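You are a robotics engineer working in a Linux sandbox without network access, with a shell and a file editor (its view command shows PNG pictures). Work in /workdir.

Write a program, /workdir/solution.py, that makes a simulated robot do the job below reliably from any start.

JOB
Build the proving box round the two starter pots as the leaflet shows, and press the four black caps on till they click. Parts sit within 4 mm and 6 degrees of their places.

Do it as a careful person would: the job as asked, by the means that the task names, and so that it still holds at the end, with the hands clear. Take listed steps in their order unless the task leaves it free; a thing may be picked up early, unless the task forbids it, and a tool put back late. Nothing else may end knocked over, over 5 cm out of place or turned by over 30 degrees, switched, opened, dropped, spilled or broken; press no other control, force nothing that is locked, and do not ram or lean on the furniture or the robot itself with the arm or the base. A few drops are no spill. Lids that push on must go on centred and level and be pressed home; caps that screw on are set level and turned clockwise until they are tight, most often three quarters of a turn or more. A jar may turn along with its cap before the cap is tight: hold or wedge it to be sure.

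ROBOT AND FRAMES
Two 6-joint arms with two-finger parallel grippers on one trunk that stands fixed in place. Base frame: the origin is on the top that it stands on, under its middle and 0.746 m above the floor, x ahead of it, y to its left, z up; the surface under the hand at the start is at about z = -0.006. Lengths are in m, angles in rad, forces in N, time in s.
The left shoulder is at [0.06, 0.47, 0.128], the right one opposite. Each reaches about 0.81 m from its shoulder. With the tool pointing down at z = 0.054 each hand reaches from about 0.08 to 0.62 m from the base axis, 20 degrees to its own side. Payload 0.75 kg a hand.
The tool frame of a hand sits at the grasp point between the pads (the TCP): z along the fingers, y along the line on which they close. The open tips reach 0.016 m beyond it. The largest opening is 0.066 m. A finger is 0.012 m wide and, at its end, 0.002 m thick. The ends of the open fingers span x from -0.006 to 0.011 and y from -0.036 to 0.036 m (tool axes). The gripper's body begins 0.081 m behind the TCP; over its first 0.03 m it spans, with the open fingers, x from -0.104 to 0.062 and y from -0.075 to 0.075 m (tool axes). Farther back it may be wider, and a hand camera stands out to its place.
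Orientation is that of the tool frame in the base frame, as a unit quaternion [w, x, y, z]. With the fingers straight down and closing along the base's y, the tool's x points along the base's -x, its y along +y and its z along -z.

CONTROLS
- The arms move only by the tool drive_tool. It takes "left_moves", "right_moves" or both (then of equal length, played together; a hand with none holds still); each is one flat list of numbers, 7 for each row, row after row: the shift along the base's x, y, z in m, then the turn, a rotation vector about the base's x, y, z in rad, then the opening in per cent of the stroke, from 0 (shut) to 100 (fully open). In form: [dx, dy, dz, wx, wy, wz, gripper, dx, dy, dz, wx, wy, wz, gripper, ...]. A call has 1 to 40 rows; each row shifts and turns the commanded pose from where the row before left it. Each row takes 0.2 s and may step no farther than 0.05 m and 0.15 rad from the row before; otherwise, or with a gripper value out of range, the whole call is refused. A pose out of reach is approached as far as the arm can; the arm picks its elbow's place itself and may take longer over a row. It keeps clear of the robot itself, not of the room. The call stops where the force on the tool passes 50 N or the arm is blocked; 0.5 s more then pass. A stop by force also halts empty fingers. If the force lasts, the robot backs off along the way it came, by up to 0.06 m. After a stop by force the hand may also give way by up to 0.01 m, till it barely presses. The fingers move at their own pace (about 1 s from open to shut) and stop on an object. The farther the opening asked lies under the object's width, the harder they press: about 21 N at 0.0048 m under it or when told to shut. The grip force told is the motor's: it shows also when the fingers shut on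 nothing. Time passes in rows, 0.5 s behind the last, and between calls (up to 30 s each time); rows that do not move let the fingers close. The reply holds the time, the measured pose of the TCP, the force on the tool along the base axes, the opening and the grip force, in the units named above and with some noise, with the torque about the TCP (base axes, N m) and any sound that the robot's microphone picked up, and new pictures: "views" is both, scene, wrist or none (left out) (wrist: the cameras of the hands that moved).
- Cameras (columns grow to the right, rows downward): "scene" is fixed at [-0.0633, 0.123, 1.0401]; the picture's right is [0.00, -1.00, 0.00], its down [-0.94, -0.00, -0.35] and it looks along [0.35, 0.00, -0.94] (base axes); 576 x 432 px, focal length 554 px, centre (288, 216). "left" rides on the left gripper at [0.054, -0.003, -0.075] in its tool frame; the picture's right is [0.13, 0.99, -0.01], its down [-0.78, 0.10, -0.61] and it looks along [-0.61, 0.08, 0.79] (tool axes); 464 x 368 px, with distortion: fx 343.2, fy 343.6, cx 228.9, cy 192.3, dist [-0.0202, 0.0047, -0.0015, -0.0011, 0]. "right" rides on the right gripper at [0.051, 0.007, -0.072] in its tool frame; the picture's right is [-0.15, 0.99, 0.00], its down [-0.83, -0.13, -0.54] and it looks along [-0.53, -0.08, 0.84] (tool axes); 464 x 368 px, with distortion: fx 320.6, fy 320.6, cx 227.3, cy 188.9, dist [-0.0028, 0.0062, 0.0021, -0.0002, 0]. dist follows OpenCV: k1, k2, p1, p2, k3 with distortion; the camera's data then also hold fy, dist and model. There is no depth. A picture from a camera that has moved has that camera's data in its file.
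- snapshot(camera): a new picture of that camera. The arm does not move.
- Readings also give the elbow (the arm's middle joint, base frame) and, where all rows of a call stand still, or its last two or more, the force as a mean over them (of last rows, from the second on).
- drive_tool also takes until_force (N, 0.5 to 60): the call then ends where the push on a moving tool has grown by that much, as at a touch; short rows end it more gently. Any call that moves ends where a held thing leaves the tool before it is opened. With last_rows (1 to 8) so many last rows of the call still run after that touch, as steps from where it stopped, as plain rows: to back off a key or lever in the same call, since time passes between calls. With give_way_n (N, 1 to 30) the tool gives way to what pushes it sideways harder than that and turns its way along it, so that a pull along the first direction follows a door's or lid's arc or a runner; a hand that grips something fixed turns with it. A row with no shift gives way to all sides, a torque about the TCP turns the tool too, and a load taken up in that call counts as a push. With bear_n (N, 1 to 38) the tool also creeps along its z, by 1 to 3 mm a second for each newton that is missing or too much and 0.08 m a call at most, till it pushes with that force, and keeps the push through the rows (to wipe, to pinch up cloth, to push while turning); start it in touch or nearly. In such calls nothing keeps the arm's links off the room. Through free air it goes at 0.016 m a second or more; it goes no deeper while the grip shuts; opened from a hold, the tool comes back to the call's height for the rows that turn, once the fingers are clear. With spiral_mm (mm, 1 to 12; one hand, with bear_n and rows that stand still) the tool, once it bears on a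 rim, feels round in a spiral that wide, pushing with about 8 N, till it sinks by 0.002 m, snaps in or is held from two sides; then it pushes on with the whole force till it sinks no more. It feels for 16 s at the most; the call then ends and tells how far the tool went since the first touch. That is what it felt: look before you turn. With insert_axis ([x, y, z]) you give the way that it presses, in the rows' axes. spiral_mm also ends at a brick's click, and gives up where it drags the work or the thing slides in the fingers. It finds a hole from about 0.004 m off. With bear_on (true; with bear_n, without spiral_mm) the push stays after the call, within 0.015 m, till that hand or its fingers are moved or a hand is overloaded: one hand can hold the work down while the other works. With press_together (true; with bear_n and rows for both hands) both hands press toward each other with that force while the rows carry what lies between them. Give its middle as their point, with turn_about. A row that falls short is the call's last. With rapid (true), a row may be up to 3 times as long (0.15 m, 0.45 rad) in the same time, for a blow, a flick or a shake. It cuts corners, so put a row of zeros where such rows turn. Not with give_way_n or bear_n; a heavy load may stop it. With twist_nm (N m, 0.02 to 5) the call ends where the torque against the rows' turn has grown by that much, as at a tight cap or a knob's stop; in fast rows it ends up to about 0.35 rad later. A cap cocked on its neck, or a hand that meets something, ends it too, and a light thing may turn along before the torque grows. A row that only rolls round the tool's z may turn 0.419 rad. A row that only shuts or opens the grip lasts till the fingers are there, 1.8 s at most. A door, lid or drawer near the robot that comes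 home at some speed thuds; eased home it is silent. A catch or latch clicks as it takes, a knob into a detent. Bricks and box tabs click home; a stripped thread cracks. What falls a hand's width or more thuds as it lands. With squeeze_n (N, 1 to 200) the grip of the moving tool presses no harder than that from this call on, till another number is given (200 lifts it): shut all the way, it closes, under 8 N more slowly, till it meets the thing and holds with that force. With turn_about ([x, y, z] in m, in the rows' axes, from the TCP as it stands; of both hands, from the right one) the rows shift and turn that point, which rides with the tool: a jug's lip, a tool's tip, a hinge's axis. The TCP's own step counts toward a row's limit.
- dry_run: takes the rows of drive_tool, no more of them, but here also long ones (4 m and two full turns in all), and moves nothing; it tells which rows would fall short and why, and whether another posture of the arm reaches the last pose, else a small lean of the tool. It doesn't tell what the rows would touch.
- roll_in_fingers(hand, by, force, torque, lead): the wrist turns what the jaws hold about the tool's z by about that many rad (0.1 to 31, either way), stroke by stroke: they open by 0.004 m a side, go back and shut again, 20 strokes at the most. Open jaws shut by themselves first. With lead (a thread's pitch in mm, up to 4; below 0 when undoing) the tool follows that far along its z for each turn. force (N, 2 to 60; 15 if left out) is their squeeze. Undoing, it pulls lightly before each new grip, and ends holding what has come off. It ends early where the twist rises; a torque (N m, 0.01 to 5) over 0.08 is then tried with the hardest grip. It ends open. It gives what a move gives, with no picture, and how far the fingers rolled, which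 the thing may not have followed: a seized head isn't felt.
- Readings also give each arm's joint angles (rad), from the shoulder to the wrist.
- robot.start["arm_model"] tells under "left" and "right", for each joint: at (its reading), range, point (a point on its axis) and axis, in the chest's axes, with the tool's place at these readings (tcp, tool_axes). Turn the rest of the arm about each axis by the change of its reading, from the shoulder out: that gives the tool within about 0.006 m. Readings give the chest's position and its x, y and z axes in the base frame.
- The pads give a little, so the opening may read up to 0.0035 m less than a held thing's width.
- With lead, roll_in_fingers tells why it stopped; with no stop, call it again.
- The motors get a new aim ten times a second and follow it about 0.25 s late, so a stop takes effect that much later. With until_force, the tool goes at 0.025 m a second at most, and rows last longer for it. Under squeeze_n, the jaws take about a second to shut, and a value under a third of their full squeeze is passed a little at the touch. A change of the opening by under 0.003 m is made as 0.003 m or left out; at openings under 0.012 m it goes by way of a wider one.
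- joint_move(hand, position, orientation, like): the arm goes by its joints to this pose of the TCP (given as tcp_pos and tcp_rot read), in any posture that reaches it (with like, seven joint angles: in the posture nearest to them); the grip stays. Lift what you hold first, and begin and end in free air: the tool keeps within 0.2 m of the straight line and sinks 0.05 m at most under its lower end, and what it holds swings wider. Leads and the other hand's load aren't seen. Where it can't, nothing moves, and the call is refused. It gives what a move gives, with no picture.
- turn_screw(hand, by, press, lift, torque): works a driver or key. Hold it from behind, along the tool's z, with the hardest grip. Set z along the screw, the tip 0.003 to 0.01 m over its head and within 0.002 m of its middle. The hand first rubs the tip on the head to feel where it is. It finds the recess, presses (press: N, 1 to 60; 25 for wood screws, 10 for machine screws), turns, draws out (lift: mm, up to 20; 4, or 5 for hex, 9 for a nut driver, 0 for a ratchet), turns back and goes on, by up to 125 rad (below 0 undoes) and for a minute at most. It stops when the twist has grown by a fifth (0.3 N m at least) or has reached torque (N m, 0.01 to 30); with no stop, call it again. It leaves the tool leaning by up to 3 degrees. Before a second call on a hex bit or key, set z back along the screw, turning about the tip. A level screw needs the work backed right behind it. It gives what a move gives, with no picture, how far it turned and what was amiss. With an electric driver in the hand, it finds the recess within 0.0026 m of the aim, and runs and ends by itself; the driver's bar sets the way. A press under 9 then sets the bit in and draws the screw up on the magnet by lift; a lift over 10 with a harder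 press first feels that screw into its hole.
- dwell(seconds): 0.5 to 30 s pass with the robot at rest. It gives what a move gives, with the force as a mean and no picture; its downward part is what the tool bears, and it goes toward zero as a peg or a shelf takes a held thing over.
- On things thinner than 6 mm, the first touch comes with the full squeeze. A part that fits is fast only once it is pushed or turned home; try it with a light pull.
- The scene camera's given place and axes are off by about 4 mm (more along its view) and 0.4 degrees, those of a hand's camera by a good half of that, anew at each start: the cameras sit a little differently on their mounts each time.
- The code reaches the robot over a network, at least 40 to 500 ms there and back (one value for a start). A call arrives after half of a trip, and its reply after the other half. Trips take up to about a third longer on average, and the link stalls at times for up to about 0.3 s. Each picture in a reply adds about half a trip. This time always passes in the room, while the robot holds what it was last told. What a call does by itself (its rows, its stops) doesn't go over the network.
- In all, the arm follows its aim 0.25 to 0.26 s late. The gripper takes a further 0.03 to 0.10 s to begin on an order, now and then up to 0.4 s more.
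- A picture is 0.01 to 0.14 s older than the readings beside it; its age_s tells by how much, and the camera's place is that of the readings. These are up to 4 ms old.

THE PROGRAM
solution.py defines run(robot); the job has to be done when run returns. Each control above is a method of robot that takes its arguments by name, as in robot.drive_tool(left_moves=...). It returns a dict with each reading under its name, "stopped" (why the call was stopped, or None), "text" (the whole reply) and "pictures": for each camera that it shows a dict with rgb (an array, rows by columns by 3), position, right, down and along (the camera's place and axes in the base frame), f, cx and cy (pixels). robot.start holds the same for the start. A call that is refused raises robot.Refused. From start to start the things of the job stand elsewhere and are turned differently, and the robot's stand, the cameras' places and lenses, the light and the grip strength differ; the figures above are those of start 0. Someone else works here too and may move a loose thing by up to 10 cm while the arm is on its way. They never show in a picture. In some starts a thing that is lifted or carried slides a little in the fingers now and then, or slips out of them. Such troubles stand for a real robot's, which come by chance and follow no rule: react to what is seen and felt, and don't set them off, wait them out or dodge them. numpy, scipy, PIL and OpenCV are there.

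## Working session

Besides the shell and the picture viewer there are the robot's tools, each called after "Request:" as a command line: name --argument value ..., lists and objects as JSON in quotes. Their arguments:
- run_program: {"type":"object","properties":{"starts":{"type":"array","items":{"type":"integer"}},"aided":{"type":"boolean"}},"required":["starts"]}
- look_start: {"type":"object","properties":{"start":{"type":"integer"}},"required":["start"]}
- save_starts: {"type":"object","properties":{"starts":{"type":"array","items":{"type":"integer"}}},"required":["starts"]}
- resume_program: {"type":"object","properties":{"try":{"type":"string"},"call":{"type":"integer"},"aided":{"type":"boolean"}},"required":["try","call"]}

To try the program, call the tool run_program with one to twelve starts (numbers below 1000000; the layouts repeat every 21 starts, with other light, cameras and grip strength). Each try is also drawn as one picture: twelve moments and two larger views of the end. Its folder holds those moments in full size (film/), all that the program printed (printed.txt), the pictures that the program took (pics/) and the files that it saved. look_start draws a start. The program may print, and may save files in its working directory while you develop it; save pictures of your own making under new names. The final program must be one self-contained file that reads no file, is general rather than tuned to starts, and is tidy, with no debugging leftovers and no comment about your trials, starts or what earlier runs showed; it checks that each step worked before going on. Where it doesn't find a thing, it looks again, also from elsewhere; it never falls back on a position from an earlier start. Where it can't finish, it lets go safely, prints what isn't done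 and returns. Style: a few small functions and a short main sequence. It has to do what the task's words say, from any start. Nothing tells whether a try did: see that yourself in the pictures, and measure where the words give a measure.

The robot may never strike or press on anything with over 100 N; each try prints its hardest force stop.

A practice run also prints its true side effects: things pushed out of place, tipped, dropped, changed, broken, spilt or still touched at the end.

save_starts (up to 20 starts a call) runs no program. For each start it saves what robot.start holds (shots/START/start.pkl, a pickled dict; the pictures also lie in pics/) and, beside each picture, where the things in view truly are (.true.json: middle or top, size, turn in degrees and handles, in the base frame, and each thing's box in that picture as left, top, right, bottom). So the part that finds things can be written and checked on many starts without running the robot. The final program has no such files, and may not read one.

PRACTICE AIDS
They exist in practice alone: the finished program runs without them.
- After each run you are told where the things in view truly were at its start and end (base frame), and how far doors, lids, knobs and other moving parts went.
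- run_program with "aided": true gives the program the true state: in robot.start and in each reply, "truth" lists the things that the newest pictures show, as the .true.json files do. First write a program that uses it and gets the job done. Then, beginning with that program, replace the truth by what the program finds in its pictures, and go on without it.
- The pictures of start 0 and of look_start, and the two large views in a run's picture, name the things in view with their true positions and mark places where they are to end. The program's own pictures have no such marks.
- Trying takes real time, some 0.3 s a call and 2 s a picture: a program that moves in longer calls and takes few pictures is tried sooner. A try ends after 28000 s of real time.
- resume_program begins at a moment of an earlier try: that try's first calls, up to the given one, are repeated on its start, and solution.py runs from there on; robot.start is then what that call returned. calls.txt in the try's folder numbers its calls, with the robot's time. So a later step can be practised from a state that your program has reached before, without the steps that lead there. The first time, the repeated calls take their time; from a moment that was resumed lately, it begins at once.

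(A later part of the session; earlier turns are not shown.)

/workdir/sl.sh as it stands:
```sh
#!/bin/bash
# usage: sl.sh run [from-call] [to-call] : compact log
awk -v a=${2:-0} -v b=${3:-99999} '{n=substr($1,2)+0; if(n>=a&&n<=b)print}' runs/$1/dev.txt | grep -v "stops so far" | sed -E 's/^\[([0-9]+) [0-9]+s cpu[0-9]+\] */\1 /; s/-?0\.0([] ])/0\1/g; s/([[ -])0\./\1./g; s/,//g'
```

```bash
cd /workdir && ls && awk 'length>120 {print FILENAME": "FNR": "length}' src/[a-y]_*.py
```

```text
bak
build.py
colours.pkl
core.py
dbg.py
e1.py
ed.py
fake.py
lf.py
pics
pnp18.pkl
pnp19.pkl
res.cfg
rp.py
runs
shots
sl.sh
sm.sh
solution.py
src
start0
sv.py
t1.py
t10.py
t11.py
t12.py
t13.py
t14.py
t15.py
t16.py
t17.py
t18.py
t19.py
t2.py
t20.py
t21.py
t22.py
t23.py
t24.py
t25.py
t26.py
t27.py
t28.py
t29.py
t3.py
t30.py
t31.py
t32.py
t33.py
t34.py
t35.py
t36.py
t37.py
t38.py
t39.py
t4.py
t40.py
t41.py
t42.py
t43.py
t44.py
t45.py
t46.py
t5.py
t50.py
t51.py
t52.py
t53.py
t54.py
t55.py
t56.py
t57.py
t58.py
t59.py
t6.py
t60.py
t61.py
t62.py
t63.py
t64.py
t65.py
t66.py
t67.py
t68.py
t69.py
t7.py
t70.py
t71.py
t72.py
t8.py
t9.py
tools.py
src/d_vision.py: 142: 121
src/e_arm.py: 69: 121
src/e_arm.py: 181: 121
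src/e_arm.py: 186: 121
src/f_plan.py: 69: 122
src/f_plan.py: 105: 125
src/h_parts.py: 27: 122
src/h_parts.py: 49: 121
src/h_parts.py: 107: 124
src/i_moves.py: 60: 122
src/i_moves.py: 106: 123
src/j_handle.py: 114: 124
src/k_find.py: 18: 123
src/k_find.py: 48: 123
src/k_find.py: 50: 124
src/k_find.py: 66: 125
src/k_find.py: 85: 123
src/k_find.py: 119: 123
src/k_find.py: 154: 130
src/k_find.py: 197: 121
src/k_find.py: 246: 121
src/l_survey.py: 79: 126
```

```bash
cd /workdir && wc -l src/*.py && cat build.py && cat sm.sh
```

```text
   164 src/a_math.py
   210 src/b_shapes.py
   188 src/c_world.py
   255 src/d_vision.py
   216 src/e_arm.py
   190 src/f_plan.py
   139 src/h_parts.py
   112 src/i_moves.py
   285 src/j_handle.py
   315 src/k_find.py
    48 src/kin.py
   105 src/l_survey.py
    92 src/m_job.py
   105 src/z_dev.py
    21 src/z_res.py
    32 src/z_run1.py
     7 src/z_run2.py
    20 src/z_run3.py
  2504 total
import glob,sys,re
src=''.join(open(f).read() for f in sorted(glob.glob('/workdir/src/[a-y]_*.py')))
dev=open('/workdir/src/z_dev.py').read()
import os; open('/tmp/core%d'%os.getpid(),'w').write(src+dev); os.replace('/tmp/core%d'%os.getpid(),'/workdir/core.py')
if len(sys.argv)>1:
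    extra={'final':'','dev':dev}.get(sys.argv[1]); extra=dev+open('/workdir/src/z_%s.py'%sys.argv[1]).read() if extra is None else extra
    open('/workdir/solution.py','w').write(src+extra)
    import runpy; assert 'run' in runpy.run_path('/workdir/solution.py'); print('built', sys.argv[1])
#!/bin/bash
# summary of a run: anything unusual
for d in runs/$1_start*; do echo "== $d $(tail -1 $d/dev.txt | cut -c1-100)"; ./sl.sh $(basename $d) | grep -E "TROUBLE|MISSED|OFF|NOTFOUND|Trace|Error|PLAN table|PUSH [^c]" | cut -c1-${3:-130} | head -${2:-12}; done
```

```bash
cd /workdir && cat src/a_math.py src/b_shapes.py
```

```text
"""Builds the proving box round the two starter pots with two soft arms.

Every part has a model made of convex pieces. The edges of these models are fitted to the
pictures, and one Kalman filter holds the parts' poses together with the errors of the arms
and cameras. One hand carries a part while the camera of the other one watches it.
"""
import os

os.environ.setdefault("OPENBLAS_NUM_THREADS", "1")

import contextlib
import copy
import functools
import itertools
import math
from types import SimpleNamespace

import cv2
import numpy as np
from scipy.ndimage import distance_transform_edt, map_coordinates
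from scipy.optimize import linear_sum_assignment
from scipy.spatial import ConvexHull, cKDTree
from scipy.spatial.transform import Rotation
from scipy.special import ndtr

cv2.setNumThreads(1)

MM = 0.001
DEG = math.pi / 180
EX, EY, EZ = np.eye(3)
RANDOM = np.random.default_rng(0)
norm = np.linalg.norm


class Trouble(Exception):
    """A step did not work."""


# ---------------------------------------------------------------- geometry

def unit(vectors):
    return vectors / (norm(vectors, axis=-1, keepdims=True) + 1e-12)


def rot(vector):
    return cv2.Rodrigues(np.asarray(vector, float))[0]


def rotvec(matrix):
    return Rotation.from_matrix(matrix[:3, :3]).as_rotvec()


def frame(position=(0, 0, 0), axes=None):
    pose = np.eye(4)
    pose[:3, 3] = position
    if axes is not None:
        pose[:3, :3] = axes
    return pose


def turn(vector):
    return frame(axes=rot(vector))


def facing_up(up):
    """The axes of a body that rests with this direction of its own pointing up."""
    return Rotation.align_vectors([EZ], [up])[0].as_matrix()


def inverse(pose):
    return frame(-pose[:3, 3] @ pose[:3, :3], pose[:3, :3].T)


def apply(pose, points):
    return np.asarray(points) @ pose[:3, :3].T + pose[:3, 3]


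def difference(goal, pose):
    """The shift and the turn, along and about the base axes, that lead from pose to goal."""
    return np.r_[goal[:3, 3] - pose[:3, 3], rotvec(goal[:3, :3] @ pose[:3, :3].T)]


def stepped(pose, step):
    return frame(pose[:3, 3] + step[:3], rot(step[3:]) @ pose[:3, :3])


def raised(pose, height):
    return frame(height * EZ) @ pose


def backed(pose, distance):
    return pose @ frame(-distance * EZ)


def heading(pose):
    return math.atan2(pose[1, 0], pose[0, 0])


def adjoint(pose):
    x, y, z = pose[:3, 3]
    matrix = np.zeros((6, 6))
    matrix[:3, :3] = matrix[3:, 3:] = pose[:3, :3]
    matrix[:3, 3:] = np.array([[0, -z, y], [z, 0, -x], [-y, x, 0]]) @ pose[:3, :3]
    return matrix


# ---------------------------------------------------------------- kinematics

UPPER_ARM, FOREARM, HAND = np.array([0.0595, 0, 0.3]), 0.3, 0.1998
JOINT_AXES = (2, 1, 1, 2, 1, 2)
JOINT_PLACES = ((0, 0, 0), (0, 0, 0), UPPER_ARM, (0, 0, FOREARM), (0, 0, 0), (0, 0, 0))
DOWN = np.diag([-1.0, 1.0, -1.0])


def joint_frames(shoulder, angles):
    """The frames of the six joints and, last, of the tool."""
    pose, frames = frame(shoulder), []
    for (x, y, z), axis, angle in zip(JOINT_PLACES, JOINT_AXES, angles):
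        c, s = math.cos(angle), math.sin(angle)
        if axis == 2:
            pose = pose @ [[c, -s, 0, x], [s, c, 0, y], [0, 0, 1, z], [0, 0, 0, 1]]
        else:
            pose = pose @ [[c, 0, s, x], [0, 1, 0, y], [-s, 0, c, z], [0, 0, 0, 1]]
        frames.append(pose)
    return frames + [pose @ frame(HAND * EZ)]


def tool_pose(shoulder, angles):
    return joint_frames(shoulder, angles)[-1]


def jacobian(shoulder, angles, point=(0, 0, 0)):
    frames = joint_frames(shoulder, angles)
    axes = np.array([pose[:3, axis] for pose, axis in zip(frames, JOINT_AXES)])
    levers = point - np.array([pose[:3, 3] for pose in frames[:6]])
    return np.hstack([np.cross(axes, levers), axes]).T


def joint_angles(shoulder, pose):
    """The elbow-up posture that puts the tool at pose, or None."""
    x, y, z = pose[:3, 3] - HAND * pose[:3, 2] - shoulder
    upper, crook = math.hypot(*UPPER_ARM), math.atan2(UPPER_ARM[0], UPPER_ARM[2])
    cosine = (x * x + y * y + z * z - upper ** 2 - FOREARM ** 2) / (2 * upper * FOREARM)
    if abs(cosine) > 1:
        return None
    bend, waist = math.acos(cosine), math.atan2(y, x)
    pitch = math.atan2(math.hypot(x, y), z) - math.atan2(FOREARM * math.sin(bend), upper + FOREARM * cosine)
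    wrist = (rot(EZ * waist) @ rot(EY * (pitch + bend))).T @ pose[:3, :3]
    return np.array([waist, pitch - crook, bend + crook, math.atan2(wrist[1, 2], wrist[0, 2]),
                     math.atan2(math.hypot(wrist[0, 2], wrist[1, 2]), wrist[2, 2]),
                     math.atan2(wrist[2, 1], -wrist[2, 0])])


def gravity_torques(shoulder, angles):
    """Roughly what the arm's own weight puts on each joint."""
    frames = joint_frames(shoulder, angles)
    masses = ((1, (0.02, 0, 0.22), 0.8), (2, (0, 0, 0.19), 0.73), (5, (-0.01, 0, 0.09), 0.87))
    torques = np.zeros(6)
    for link, middle, mass in masses:
        for joint in range(link + 1):
            lever = apply(frames[link], middle) - frames[joint][:3, 3]
            axis = frames[joint][:3, JOINT_AXES[joint]]
            torques[joint] += 9.81 * mass * (lever[0] * axis[1] - lever[1] * axis[0])
    return torques


# ---------------------------------------------------------------- shapes

# Log brightness, red less green and green less blue of each material, and how much they vary.
MATERIALS = {
    "unknown": ((-0.6, 0.05, 0.1), (1.5, 0.6, 0.6)),
    "table": ((-0.33, 0.14, 0.3), (0.22, 0.07, 0.13)),
    "mat": ((-0.7, -0.13, -0.075), (0.2, 0.035, 0.03)),
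    "holder": ((-0.9, -0.13, -0.075), (0.25, 0.04, 0.035)),
    "black": ((-1.15, -0.01, -0.04), (0.25, 0.05, 0.04)),
    "hole": ((-1.5, 0.18, 0.15), (0.35, 0.13, 0.17)),
    "walnut": ((-0.93, 0.3, 0.11), (0.25, 0.09, 0.09)),
    "beech": ((-0.48, 0.26, 0.34), (0.24, 0.08, 0.14)),
    "groove": ((-1.1, 0.25, 0.22), (0.3, 0.1, 0.14)),
    "white": ((-0.05, 0.01, 0.01), (0.2, 0.04, 0.05)),
    "steel": ((-0.35, 0.04, 0.06), (0.35, 0.07, 0.11)),
    "green": ((-0.72, -0.29, 0.13), (0.2, 0.08, 0.06)),
    "red": ((-0.62, 0.92, 0.02), (0.2, 0.2, 0.26)),
    "blue": ((-0.58, -0.36, -0.37), (0.18, 0.14, 0.09)),
    "jar": ((-0.55, 0.12, 0.12), (0.25, 0.12, 0.14)),
    "glass": ((-0.5, -0.23, -0.085), (0.18, 0.03, 0.03)),
    "glass before table": ((-0.25, 0, 0.2), (0.15, 0.04, 0.06)),
    "cap": ((-1.05, 0.02, 0.02), (0.28, 0.05, 0.09)),
}
MATERIAL = {name: number for number, name in enumerate(MATERIALS)}
COLOURS, COLOUR_SPREADS = np.array(list(MATERIALS.values())).transpose(1, 0, 2)


def piece(corners, material, face=None, sharp=True, margin=1.5):
    """A convex piece (mm). Only sharp pieces lend their edges; with face, only that face's."""
    return SimpleNamespace(corners=np.array(corners, float) * MM, material=MATERIAL[material],
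                           face=face, sharp=sharp, margin=margin * MM)


def span(middle, half):
    return middle - half, middle + half


def block(x, y, z, material, **options):
    ranges = [span(0, side) if np.isscalar(side) else side for side in (x, y, z)]
    return piece(list(itertools.product(*ranges)), material, **options)


def drum(radius, z, material, at=(0, 0), **options):
    radii = np.broadcast_to(radius, len(z))
    sides = 12 if max(radii) < 6 else 20 if max(radii) < 20 else 28
    angles = np.arange(sides) * 2 * math.pi / sides
    radii = radii * (1 + 3.3 / sides ** 2)
    corners = [(at[0] + r * math.cos(a), at[1] + r * math.sin(a), h) for r, h in zip(radii, z) for a in angles]
    return piece(corners, material, **options)


def hull_faces(corners):
    """The planes of a convex piece, and its edges as (end, end, plane, plane)."""
    hull = ConvexHull(corners)
    normals = hull.equations[:, :3]
    firsts, face_of = np.unique((normals @ normals.T > 1 - 1e-7).argmax(1), return_inverse=True)
    edges = [(*corners[np.intersect1d(hull.simplices[a], hull.simplices[b])], face_of[a], face_of[b])
             for a, others in enumerate(hull.neighbors) for b in others if face_of[a] < face_of[b]]
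    return hull.equations[firsts], edges


def surface_points(pieces, spacing):
    points = []
    for item in pieces:
        for triangle in item.corners[ConvexHull(item.corners).simplices]:
            count = int(2 * norm(np.ptp(triangle, axis=0)) / spacing) + 1
            a, b = np.triu_indices(count + 1)
            points.append(np.c_[a, b - a, count - b] / count @ triangle)
    points = np.vstack([item.corners for item in pieces] + points)
    return points[np.unique(np.round(points / spacing) @ (1, 1e3, 1e6), return_index=True)[1]]


class Shape:
    """Convex pieces, the main one first, with points spread along their edges and a cloud over their faces."""

    def __init__(self, *pieces, grain=4, thin=False):
        self.pieces, self.cloud, self.thin = pieces, surface_points(pieces, grain * MM), thin
        planes, rows = [], []
        for number, item in enumerate(pieces):
            faces, edges = hull_faces(item.corners)
            for start, end, a, b in edges if item.sharp else ():
                if item.face is None or max(faces[[a, b], :3] @ item.face) > 0.999:
                    rows += self.edge_rows(start, end, item.margin, len(planes) + a, len(planes) + b, len(rows))
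            planes += [(*face, number) for face in faces]
        self.planes, self.owner = np.array(planes)[:, :4], np.array(planes)[:, 4].astype(int)
        self.firsts = np.searchsorted(self.owner, np.arange(len(pieces)))
        self.materials = np.array([item.material for item in pieces])
        rows = np.array(rows).reshape(-1, 9)
        self.points, self.strides = rows[:, :3], rows[:, 3:6]
        self.faces, self.lines = rows[:, 6:8].astype(int), rows[:, 8].astype(int)
        self.corners = np.vstack([item.corners for item in pieces])
        self.low, self.high = self.corners.min(0), self.corners.max(0)
        self.middle, self.radius = pieces[0].corners.mean(0), norm(self.high - self.low) / 2

    @staticmethod
    def edge_rows(start, end, margin, face_a, face_b, line):
        length = norm(end - start)
        used = max(length - 2 * margin, min(length, 3 * MM))
        count = int(np.clip(round(used / (3.5 * MM)), 1, 24))
        stride = unit(end - start) * used / count
        return [(*((start + end) / 2 + stride * (k - (count - 1) / 2)), *stride, face_a, face_b, line)
                for k in range(count)]

    def contour(self, eye):
        """The numbers of the points on the outlines and creases that face the eye."""
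        grazing = 0.015 * self.thin * norm(eye - self.middle)
        front, normals = (self.planes @ np.append(eye, 1) > grazing)[self.faces], self.planes[self.faces, :3]
        crease = front.all(1) & ((normals[:, 0] * normals[:, 1]).sum(1) < 0.5)
        return np.flatnonzero(crease | (front[:, 0] != front[:, 1]))

    def cast(self, eye, rays):
        """How far each ray goes till it meets the shape, and the plane that it meets."""
        reach, met = np.full(len(rays), np.inf), np.zeros(len(rays), int)
        slabs = (np.stack([self.low, self.high]) - eye)[:, None] / (rays + 1e-12)
        near = np.flatnonzero(np.maximum(slabs.min(0).max(1), 0) <= slabs.max(0).min(1))
        if len(near):
            rates = (self.planes[:, :3] @ rays[near].T + 1e-12).astype(np.float32)
            times = -(self.planes @ np.append(eye, 1)).astype(np.float32)[:, None] / rates
            entries, exits = np.where(rates < 0, times, -np.inf), np.where(rates < 0, np.inf, times)
            for first, last in zip(self.firsts, [*self.firsts[1:], len(self.planes)]):
                entry = entries[first:last].max(0)
                hit = (entry > 0) & (entry <= exits[first:last].min(0)) & (entry < reach[near])
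                reach[near[hit]], met[near[hit]] = entry[hit], first + entries[first:last, hit].argmax(0)
        return reach, met


def fence(x, y, width, z, material, **options):
    """Four walls with these outer half sizes."""
    return [block(*sides, z, material, **options) for sign in (-1, 1)
            for sides in ((x, span(sign * (y - width / 2), width / 2)), (span(sign * (x - width / 2), width / 2), y))]


def top_mark(x, y, height, material):
    return block(x, y, (height - 0.2, height + 0.05), material, face=EZ)


def round_hole(radius, height, at):
    return drum(radius, (height - 0.2, height + 0.05), "hole", at, face=EZ)


def pot_shape(colour):
    return Shape(drum(26.2, (49, 61.3), colour), drum(25, (0, 49), "jar"), top_mark(20.2, 7.8, 61.3, "white"))


def sheet_shape(half, height, material):
    outline = np.array([(half - 2, 0.9, 0), (half, 2, 3), (half, 2, height - 3), (half - 2, 0.9, height)])
    corners = np.vstack([outline * (x, y, 1) for x in (-1, 1) for y in (-1, 1)])
    return Shape(piece(corners, material, margin=3), thin=True)


def dish_shape():
    def outline(radius, height):
        return [(42.5 * x + radius * math.cos(angle), 18.6 * y + radius * math.sin(angle), height)
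                for k, (x, y) in enumerate(((1, 1), (-1, 1), (-1, -1), (1, -1)))
                for angle in np.linspace(k, k + 1, 3) * np.pi / 2]

    wall = np.array([outline(radius, height) for radius in (7.5, 5.8) for height in (2.5, 16.6)])
    return Shape(piece(outline(7.5, 0.7) + outline(7.5, 2.5), "steel", margin=0.5),
                 *[piece(np.vstack([wall[:, k - 1], wall[:, k]]), "steel", margin=0.5) for k in range(12)])


def finger_shape(side):
    blade = [(8, 0, 17), (-2, 0, 17), (8, 1.2, 17), (-2, 1.2, 17),
             (24.6, 8.5, -66), (-30, 8.2, -66), (26.7, 32, -66), (-30, 32, -66)]
    root = [(16, 8, -30), (16, 30, -30), (24, 4, -50), (27, 13, -46), (27, 42, -46),
            (27, 42, -66), (-30, 42, -66), (-30, 9, -66)]
    return Shape(piece(np.array(blade) * (1, side, 1), "black"),
                 piece(np.array(root) * (1, side, 1), "black", sharp=False), grain=7)


def limb_shape(*boxes, grain):
    return Shape(*[block(*box, "black", sharp=False) for box in boxes], grain=grain)


CORNERS = ((-85, -50), (85, -50), (85, 50), (-85, 50))
BOARD, TENON, POST_TOP, PIN_TOP, LID_TOP, SHELF_TOP, MAT_TOP = 30, 16, 113.7, 133, 8, 22.6, 10
RING, VENT = 38, (0, 30)

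BASE = Shape(block(110, 75, (0, BOARD), "walnut", face=EZ, margin=4),
             *fence(54.2, 30.2, 3.4, (BOARD, 34.6), "white", face=EZ, margin=5),
             *fence(72.2, 39.2, 3.4, (BOARD, 34.6), "white", face=EZ, margin=5),
             *[top_mark(span(x, 6.15), span(y, 6.15), BOARD, "hole") for x, y in CORNERS])
DISH = dish_shape()
SHELF = Shape(block(68, 35, (SHELF_TOP - 5, SHELF_TOP), "beech", face=EZ), block(4.8, 21.5, (SHELF_TOP, 49), "beech"),
              *[block(span(x, 5), 35, (0, SHELF_TOP - 5), "beech") for x in (-63, 63)],
              *[top_mark(span(x, 15.8), span(y, 2.7), SHELF_TOP, "hole") for x in (-RING, RING) for y in (-12, 0, 12)])
RYE, WHEAT = pot_shape("red"), pot_shape("blue")
POST = Shape(block(9.95, 9.95, (TENON, POST_TOP), "beech"), block(5.6, 5.6, (0, TENON), "beech"),
             drum((4, 4, 2.1), (POST_TOP, 128, PIN_TOP), "steel"),
             block((9.8, 10), 2.65, (TENON, POST_TOP), "groove", face=EX),
             block(2.65, (9.8, 10), (TENON, POST_TOP), "groove", face=EY),
             top_mark((5.1, 10), 2.65, POST_TOP, "groove"), top_mark(2.65, (5.1, 10), POST_TOP, "groove"))
PANEL, PANE = sheet_shape(44.1, 96.4, "green"), sheet_shape(79.3, 97.6, "glass")
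LID = Shape(block(100, 64.9, (0, LID_TOP), "beech"), block(29.4, span(-16, 6.1), (LID_TOP, 33.6), "walnut", margin=3),
            *[round_hole(4.5, LID_TOP, corner) for corner in CORNERS], round_hole(2.9, LID_TOP, VENT))
CAP = Shape(drum((9.9, 9.9, 8), (0, 15, 16.5), "cap"))
THERMOMETER = Shape(drum(15.8, (42, 56), "steel"), drum((0.7, 2, 2), (0, 4, 42), "steel"))

TUBE = Shape(drum(7, (0, 31), "holder"), round_hole(3, 31, (0, 0)))
HOLDER = Shape(block(22, 11, (0, 14), "holder"))
LEAFLET = Shape(piece([(x, y + back, z) for x in (-209, 209) for y, z in ((0, 2), (135, 265)) for back in (0, 2)],
                      "white", margin=5), grain=8)

FINGERS = {side: finger_shape(side) for side in (-1, 1)}
GRIPPER = limb_shape((32, 75, (-112, -66)), (32, 38, (-200, -112)), ((32, 64), 22, (-105, -64)),
                     ((-106, -32), 24, (-150, -81)), grain=15)
LIMBS = {1: limb_shape((22, 24, (0, 250)), ((-25, 80), 50, (250, 330)), grain=30),
         2: limb_shape((30, 45, (-30, 90)), (22, 24, (90, 200)), (30, 45, (200, 325)), grain=25), 6: GRIPPER}
```

```bash
cd /workdir && cat src/h_parts.py src/i_moves.py src/m_job.py
```

```text
# ---------------------------------------------------------------- the parts and their seats

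def grips(point, width, turns, lean, cost=0.0):
    """Ways to pinch a part at a point (mm): turned about its z, then leaning about the line of closing."""
    return [SimpleNamespace(point=np.array(point) * MM, width=width * MM, cost=cost,
                            axes=rot(EZ * angle * DEG) @ rot(EY * slant * DEG) @ DOWN)
            for angle in turns for slant in np.arange(-lean, lean + 1, 7.5)]


# How many turns about its z leave a part the same, how deep it goes into its seat and
# how exactly it must be held over it (mm), and its grips.
HANDLING = {
    BASE: (2, 0, 1, []),
    LEAFLET: (1, 0, 1, []),
    TUBE: (24, 0, 1, []),
    DISH: (2, 4, (0.7, 0.5), grips((0, 0, 15.5), 52, [0], 60) + grips((0, 25.2, 14.5), 1.6, [0, 180], 45, 0.7)
           + grips((49.1, 0, 14.5), 1.6, [90, 270], 45, 0.9)),
    SHELF: (2, 4, 0.7, grips((0, 0, 39), 10, [90], 60) + grips((0, 0, 39), 44, [0], 60)),
    RYE: (1, 4, 1, grips((0, 0, 55), 52, range(0, 360, 15), 45)),
    WHEAT: (1, 4, 1, grips((0, 0, 55), 52, range(0, 360, 15), 45)),
    POST: (1, TENON, 0.6, grips((0, 0, 98), 20, range(0, 360, 90), 135)),
    PANEL: (2, POST_TOP - TENON, (0.9, 0.5), grips((0, 0, 87), 4, [0], 60)),
    PANE: (2, POST_TOP - TENON, (0.9, 0.5), grips((0, 0, 87), 4, [0], 60)),
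    LID: (1, PIN_TOP - POST_TOP, 1, grips((0, -16, 22), 12, [0, 180], 60)),
    CAP: (24, PIN_TOP - POST_TOP - LID_TOP, 0.9, grips((0, 0, 11.5), 20, [0], 135) + grips((0, 0, 5), 20, [0], 180, 0.5)),
    THERMOMETER: (24, 42, 0.9, grips((0, 0, 50), 32, [0], 120) + grips((0, 0, 45.5), 32, [0], 150, 0.3)),
}
QUARTER_TURNS = [turn(EZ * k * np.pi / 2) for k in range(4)]


def racked(shape, pose):
    """Whether a part that rests in this pose does so in a holder."""
    return shape in (POST, PANEL, PANE) and pose is not None and pose[2, 2] > 0.5


class Part(Body):
    """A part of the kit."""

    def __init__(self, world, shape, doubtful=False):
        super().__init__(world, [Link(world)], shape, sized=shape is not LEAFLET)
        count, _, leeway, self.grips = HANDLING[shape]
        self.seat, self.origin, self.doubtful = None, None, doubtful
        self.alike = [turn(EZ * 2 * np.pi * k / count) for k in range(count)]
        sole = shape.corners[shape.corners[:, 2] < shape.low[2] + 0.1 * MM].max(0)
        self.feet = np.array([(-1, -1, 0), (1, -1, 0), (1, 1, 0), (-1, 1, 0)]) * sole
        along, across = np.broadcast_to(leeway, 2)
        self.tolerances = np.array([along, across, 2.5, 25, 25, 50 if count > 2 else along / max(norm(sole), 0.02)]) * MM

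    def hold(self, grip):
        """The pose of the tool in the part's frame."""
        return frame(grip.point * self.scale, grip.axes) @ frame(-PINCH)

    def relabel(self, twist):
        """Takes another frame on the part for its own."""
        link = self.chain[-1]
        link.value = link.value @ twist
        link.derive(adjoint(inverse(twist)) @ link.rows())


class Seat:
    """A place on the base (mm, degrees). It follows its guides: points on the parts in other seats."""

    def __init__(self, base, name, shape, place, angle=0, guides=()):
        self.ground, self.name, self.shape, self.guides, self.part = base, name, shape, guides, None
        self.place, self.axes = np.array(place) * MM, rot(EZ * angle * DEG)
        self.depth, self.fast = HANDLING[shape][1] * MM, False

    @property
    def entry(self):
        return self.depth * self.ground.scale

    @property
    def shallow(self):
        return self.depth < 5 * MM

    @property
    def landmarks(self):
        """The base, and the parts on it that tell best where this seat is."""
        guides, bodies = [seat.part for seat, _ in self.guides], self.ground.world.bodies
        others = [body for body in bodies if body.seat and (body.shape in (POST, LID) or body in guides)]
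        return [self.ground, *others] if self.ground.shape else []

    @property
    def nominal(self):
        return self.ground.pose @ frame(self.place * self.ground.scale, self.axes)

    @property
    def pose(self):
        if not self.guides:
            return self.nominal
        meant = apply(self.ground.pose, [np.array(point) * MM * self.ground.scale for _, point in self.guides])
        found = np.array([apply(seat.part.pose @ inverse(seat.nominal), point)
                          for (seat, _), point in zip(self.guides, meant)])
        middle, levers = meant.mean(0), meant - meant.mean(0)
        twist = np.cross(levers, found - meant)[:, 2].sum() / ((levers ** 2).sum() + 1e-6)
        shift = (found - meant).mean(0) * (1, 1, 0)
        return frame(middle + shift, rot(EZ * twist)) @ frame(-middle) @ self.nominal

    def heights(self, part):
        """How far each of the part's feet is above its place."""
        return (apply(part.pose, part.feet) - apply(self.nominal, part.feet))[:, 2]

    def is_under(self, part):
        """Whether the part is in this seat or straight above it."""
        errors = min((difference(part.pose @ alike, self.nominal) for alike in part.alike), key=lambda step: norm(step[3:]))
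        return norm(errors[:2]) < 2.4 * MM and norm(errors[3:5 if len(part.alike) > 2 else 6]) < 5 * DEG

    def holds(self, part):
        return self.is_under(part) and self.heights(part).max() < 3.4 * MM


def spot(part, pose):
    """A place on the table, as a seat."""
    seat = Seat(part.world.table, "table", part.shape, (pose[:3, 3] - part.world.table.pose[:3, 3]) / MM)
    seat.axes, seat.depth = pose[:3, :3], 15 * MM * racked(part.shape, pose)
    return seat


def leaflet(base):
    """The seats, in the order in which they are filled."""
    floor, eaves = BOARD + 1.1, BOARD + POST_TOP - TENON
    dish, shelf = Seat(base, "water dish", DISH, (0, 0, BOARD + 0.3)), Seat(base, "pot shelf", SHELF, (0, 0, floor))
    pots = [Seat(base, name, shape, (x, 0, floor + SHELF_TOP + 1), 0, [(shelf, (x, 0, floor + SHELF_TOP))])
            for name, shape, x in (("rye pot", RYE, -RING), ("wheat pot", WHEAT, RING))]
    posts = [Seat(base, f"post {k + 1}", POST, (*corner, BOARD - TENON), 90 * k) for k, corner in enumerate(CORNERS)]
    tops = [(post, (*corner, eaves)) for post, corner in zip(posts, CORNERS)]
    panels = [Seat(base, f"{name} end panel", PANEL, (side, 0, BOARD), 90,
                   [(post, (x, 0.85 * y, z)) for post, (x, y, z) in tops if x == side])
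              for name, side in (("left", -85), ("right", 85))]
    panes = [Seat(base, f"{name} pane", PANE, (0, side, BOARD), 0,
                  [(post, (0.91 * x, y, z)) for post, (x, y, z) in tops if y == side])
             for name, side in (("back", 50), ("front", -50))]
    lid = Seat(base, "lid", LID, (0, 0, eaves), 0, tops)
    caps = [Seat(base, f"cap {k + 1}", CAP, (*corner, eaves + LID_TOP), 0, [(posts[k], (*corner, eaves + 15))])
            for k, corner in enumerate(CORNERS)]
    thermometer = Seat(base, "thermometer", THERMOMETER, (*VENT, eaves + LID_TOP - 42), 0, [(lid, (*VENT, eaves))])
    return [dish, shelf, *pots, *posts, *panels, *panes, lid, *caps, thermometer]


# ---------------------------------------------------------------- choosing arms and grips

STANDOFF, LIFT, HOVER, SPARE, RELEASE = 0.05, 0.035, 0.015, 0.016, 0.007
AWKWARD, IMPOSSIBLE = 3.5, 12


def best_posture(room, poses, opening, lift):
    """Of some poses of the tool, the handiest one: its cost and its number."""
    arm, choices = room.arm, []
    for number, pose in enumerate(poses):
        angles = arm.solve(pose) if pose[2, 2] < -0.25 else None
        if angles is not None:
            postures = [angles, arm.solve(backed(pose, STANDOFF)), arm.solve(raised(pose, lift))]
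            if all(item is not None and abs(item - angles).max() < 1 for item in postures):
                elbow, wrist = np.min(postures, axis=0)[[2, 4]]
                cost = 1 + pose[2, 2] + max(1.1 - elbow, 0) ** 2 + max(0.7 - wrist, 0) + 0.1 * angles[3] ** 2
                choices.append((cost + 0.01 * angles[5] ** 2, number, postures))
    best = (np.inf, 0)
    for cost, number, postures in sorted(choices):
        if cost < best[0]:
            crowding = max(room.crowding(angles, opening) for angles in postures[:2])
            if crowding < TOO_CROWDED + 0.1 * bool(arm.held):
                best = min(best, (cost + 2 * crowding ** 2 + 25 * max(crowding - 0.63, 0), number))
    return best


def best_release(room, part, hold, seat, width, budget=np.inf):
    """The cost of bringing a part so held into a seat, which way round, and how early it is let go.

    A part that slides deep into its seat may be let go a little early, to keep the hand off the box.
    """
    best, goal = (np.inf, 0, 0), seat.pose
    for early in np.arange(0, min(seat.entry - 0.025, 0.03), 0.007) if seat.entry > 0.03 else [0]:
        if 30 * early < min(budget, best[0]):
            poses = [raised(goal, early) @ alike @ hold for alike in part.alike]
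            cost, number = best_posture(room.near(part, goal), poses, width + RELEASE, seat.entry + HOVER - early)
            best = min(best, (cost + 30 * early, number, early))
    return best


def plan_move(part, start, seat, budget=IMPOSSIBLE, picks=None):
    """The arm and the grip that best bring the part from start into a seat; its cost is the budget if none does.

    Plans with the same start may share what they work out in picks.
    """
    best, goal = SimpleNamespace(cost=budget, part=part, seat=seat), seat.pose
    lift, picks = part.seat.entry + HOVER if part.seat else LIFT, {} if picks is None else picks
    for room in [Room(arm, part) for arm in part.world.arms]:
        for grip in sorted(part.grips, key=lambda item: item.cost + 2 * item.axes[2, 2]):
            holds, width = np.array(part.alike) @ part.hold(grip), grip.width * part.scale
            if grip.cost + 2 + sum((pose @ holds)[:, 2, 2].min() for pose in (start, goal)) < best.cost:
                if (key := (room.arm, id(grip))) not in picks:
                    picks[key] = best_posture(room.near(part, start), start @ holds, min(width + SPARE, STROKE), lift)
                cost, number = picks[key]
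                if cost < best.cost:
                    cost += grip.cost + best_release(room, part, holds[0], seat, width, best.cost - cost)[0]
                if cost < best.cost:
                    best = SimpleNamespace(cost=cost, part=part, seat=seat, arm=room.arm, width=width, hold=holds[number])
    return best


def vacant(part, poses, clouds):
    """Those of these poses in which the part keeps off the other parts and these clouds of points."""
    others = cKDTree(np.vstack([body.cloud() for body in part.world.bodies if body is not part] + clouds))
    return [pose for pose in poses if others.query(apply(pose, part.shape.cloud[::3] * part.scale))[0].min() > 0.015]


def stopovers(part):
    """Poses in which the part can be set down where it or another part has stood."""
    world, shape = part.world, part.shape
    places = [(body.origin, body.shape) for body in world.bodies if body.seat and body.origin is not None]
    twists = QUARTER_TURNS if shape is POST else [frame()]
    as_twins, anyhow = [pose @ twist for pose, other in places if other is shape for twist in twists], []
    ups = LAID.get(shape, (EZ,))[:1] + (FALLEN.get(shape, ()) if part.pose[2, 2] < 0.5 else ())
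    for (pose, other), up, angle in itertools.product([(part.pose, shape), *places], ups, range(0, 360, 30)):
        axes, there = rot(EZ * angle * DEG) @ facing_up(up), apply(pose, other.corners * world.scale)
        if not racked(other, pose) and not racked(shape, axes):
            middle, own = axes @ shape.middle * world.scale, shape.corners @ axes.T * world.scale
            anyhow.append(frame((*(there.mean(0) - middle)[:2], there[:, 2].min() - own[:, 2].min()), axes))
    return vacant(part, as_twins, []) + vacant(part, anyhow, holders(world))


def by_way_of_table(part, seat, budget):
    """The first half of an easy move with a stopover, or None."""
    best, picks = None, {}
    for tried, pose in enumerate(RANDOM.permutation(stopovers(part))):
        if tried < 16 or not best:
            left = budget - plan_move(part, pose, seat, budget).cost
            if left > 0 and (plan := plan_move(part, part.pose, spot(part, pose), left, picks)).cost < left:
                best, budget = plan, budget - left + plan.cost
    return best


def by_moving_up(part, seat, seats):
    """The move by which a twin of the part goes on to the seat and leaves its own one to it, or None."""
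    twins = [other.part for other in seats if other.part and plan_move(part, part.pose, other).cost < IMPOSSIBLE]
    return next((plan for twin in twins if (plan := plan_move(twin, twin.pose, seat)).cost < IMPOSSIBLE), None)


def next_move(seats, parts):
    """Shares out the parts among the empty seats and gives the easiest move."""
    plans = [[plan_move(part, part.pose, seat) for part in parts] for seat in seats if not seat.part]
    costs = np.array([[plan.cost for plan in row] for row in plans])
    best = min((plans[row][column] for row, column in zip(*linear_sum_assignment(costs ** 2))), key=lambda plan: plan.cost)
    part, seat = best.part, best.seat
    if best.cost == IMPOSSIBLE or best.cost > AWKWARD and not racked(part.shape, part.pose):
        best = by_way_of_table(part, seat, best.cost - 1.5) or best
    if best.cost == IMPOSSIBLE and not (best := by_moving_up(part, seat, seats)):
        raise part.world.lose(part, "no grip brings it to its seat")
    return best


# ---------------------------------------------------------------- the job

def persist(tries, step, *arguments):
    """Repeats a step, whatever trouble it meets, till it tells that it is done."""
    reason = "it does not sit as it should"
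    for _ in range(tries):
        try:
            if step(*arguments):
                return
        except Trouble as trouble:
            reason = str(trouble)
    raise Trouble(reason)


def unfinished(seats):
    """Notes which parts of a step are seen to sit well, and gives the seats and the parts that are left."""
    loose = [body for body in seats[0].ground.world.bodies if body.shape is seats[0].shape and not body.seat]
    for seat, part in itertools.product(seats, loose):
        if not seat.part and seat.holds(part):
            part.attach(seat.ground)
            part.relabel(min(part.alike, key=lambda alike: norm(difference(part.pose @ alike, seat.nominal))))
            seat.part, part.seat = part, seat
    return [seat for seat in seats if not seat.part], [part for part in loose if not part.seat]


def fill(seats):
    """Seats one more part of a step of the leaflet, and tells whether the step is done."""
    base, (empty, loose) = seats[0].ground, unfinished(seats)
    if len(loose) < len(empty) or base not in base.world.bodies:
        look_again(base, seats[0].shape, len(empty) - len(loose))
        empty, loose = unfinished(seats)
    if empty and not loose:
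        raise Trouble("it is not to be seen")
    if empty:
        plan = next_move(seats, loose)
        part, seat = plan.part, plan.seat
        move(plan)
        stuck = seat.is_under(part) and not seat.holds(part) and seat.heights(part).max() < seat.entry
        if stuck and seat in seats and not seat.shallow:
            push_home(part, seat, 9)
    return not unfinished(seats)[0]


def press_caps(seats):
    """Presses on each cap that has not clicked yet, and tells whether all have. A cap that comes off again pops."""
    world = seats[0].ground.world
    if world.clicks < sum(seat.fast for seat in seats):
        for seat in seats:
            seat.fast = False
    for seat in RANDOM.permutation(seats):
        if not seat.fast and (clicks := world.clicks) < len(seats):
            push_home(seat.part, seat, 45)
            seat.fast = world.clicks > clicks
    for seat in seats:
        seat.fast |= world.clicks >= len(seats)
    return world.clicks >= len(seats)


def withdraw(arm):
    if arm.held:
        set_down(arm)
    park(arm)
    return True


def build(base, seats):
    """Takes stock, then follows the leaflet step by step."""
    for arm in base.world.arms:
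        fit([arm.view], arm.view.fingers)
    persist(4, take_stock, base)
    for shape, step in itertools.groupby(seats, lambda seat: seat.shape):
        step, base.world.clicks = list(step), 0
        persist(len(step) + 7, fill, step)
        if shape is CAP:
            persist(6, press_caps, step)


def run(robot):
    world = World()
    arms, base = [Arm(robot, world, name) for name in ("left", "right")], Part(world, BASE)
    seats = leaflet(base)
    try:
        build(base, seats)
        print("The box is built and its four caps are pressed on.")
    except (Trouble, robot.Refused) as trouble:
        undone = [seat.name for seat in seats if not seat.part or seat.shape is CAP and not seat.fast]
        print(f"Not done: {', '.join(undone)}. The first of these failed because {trouble}.")
    for arm in arms + arms[:1]:
        with contextlib.suppress(Trouble, robot.Refused):
            persist(2, withdraw, arm)
```

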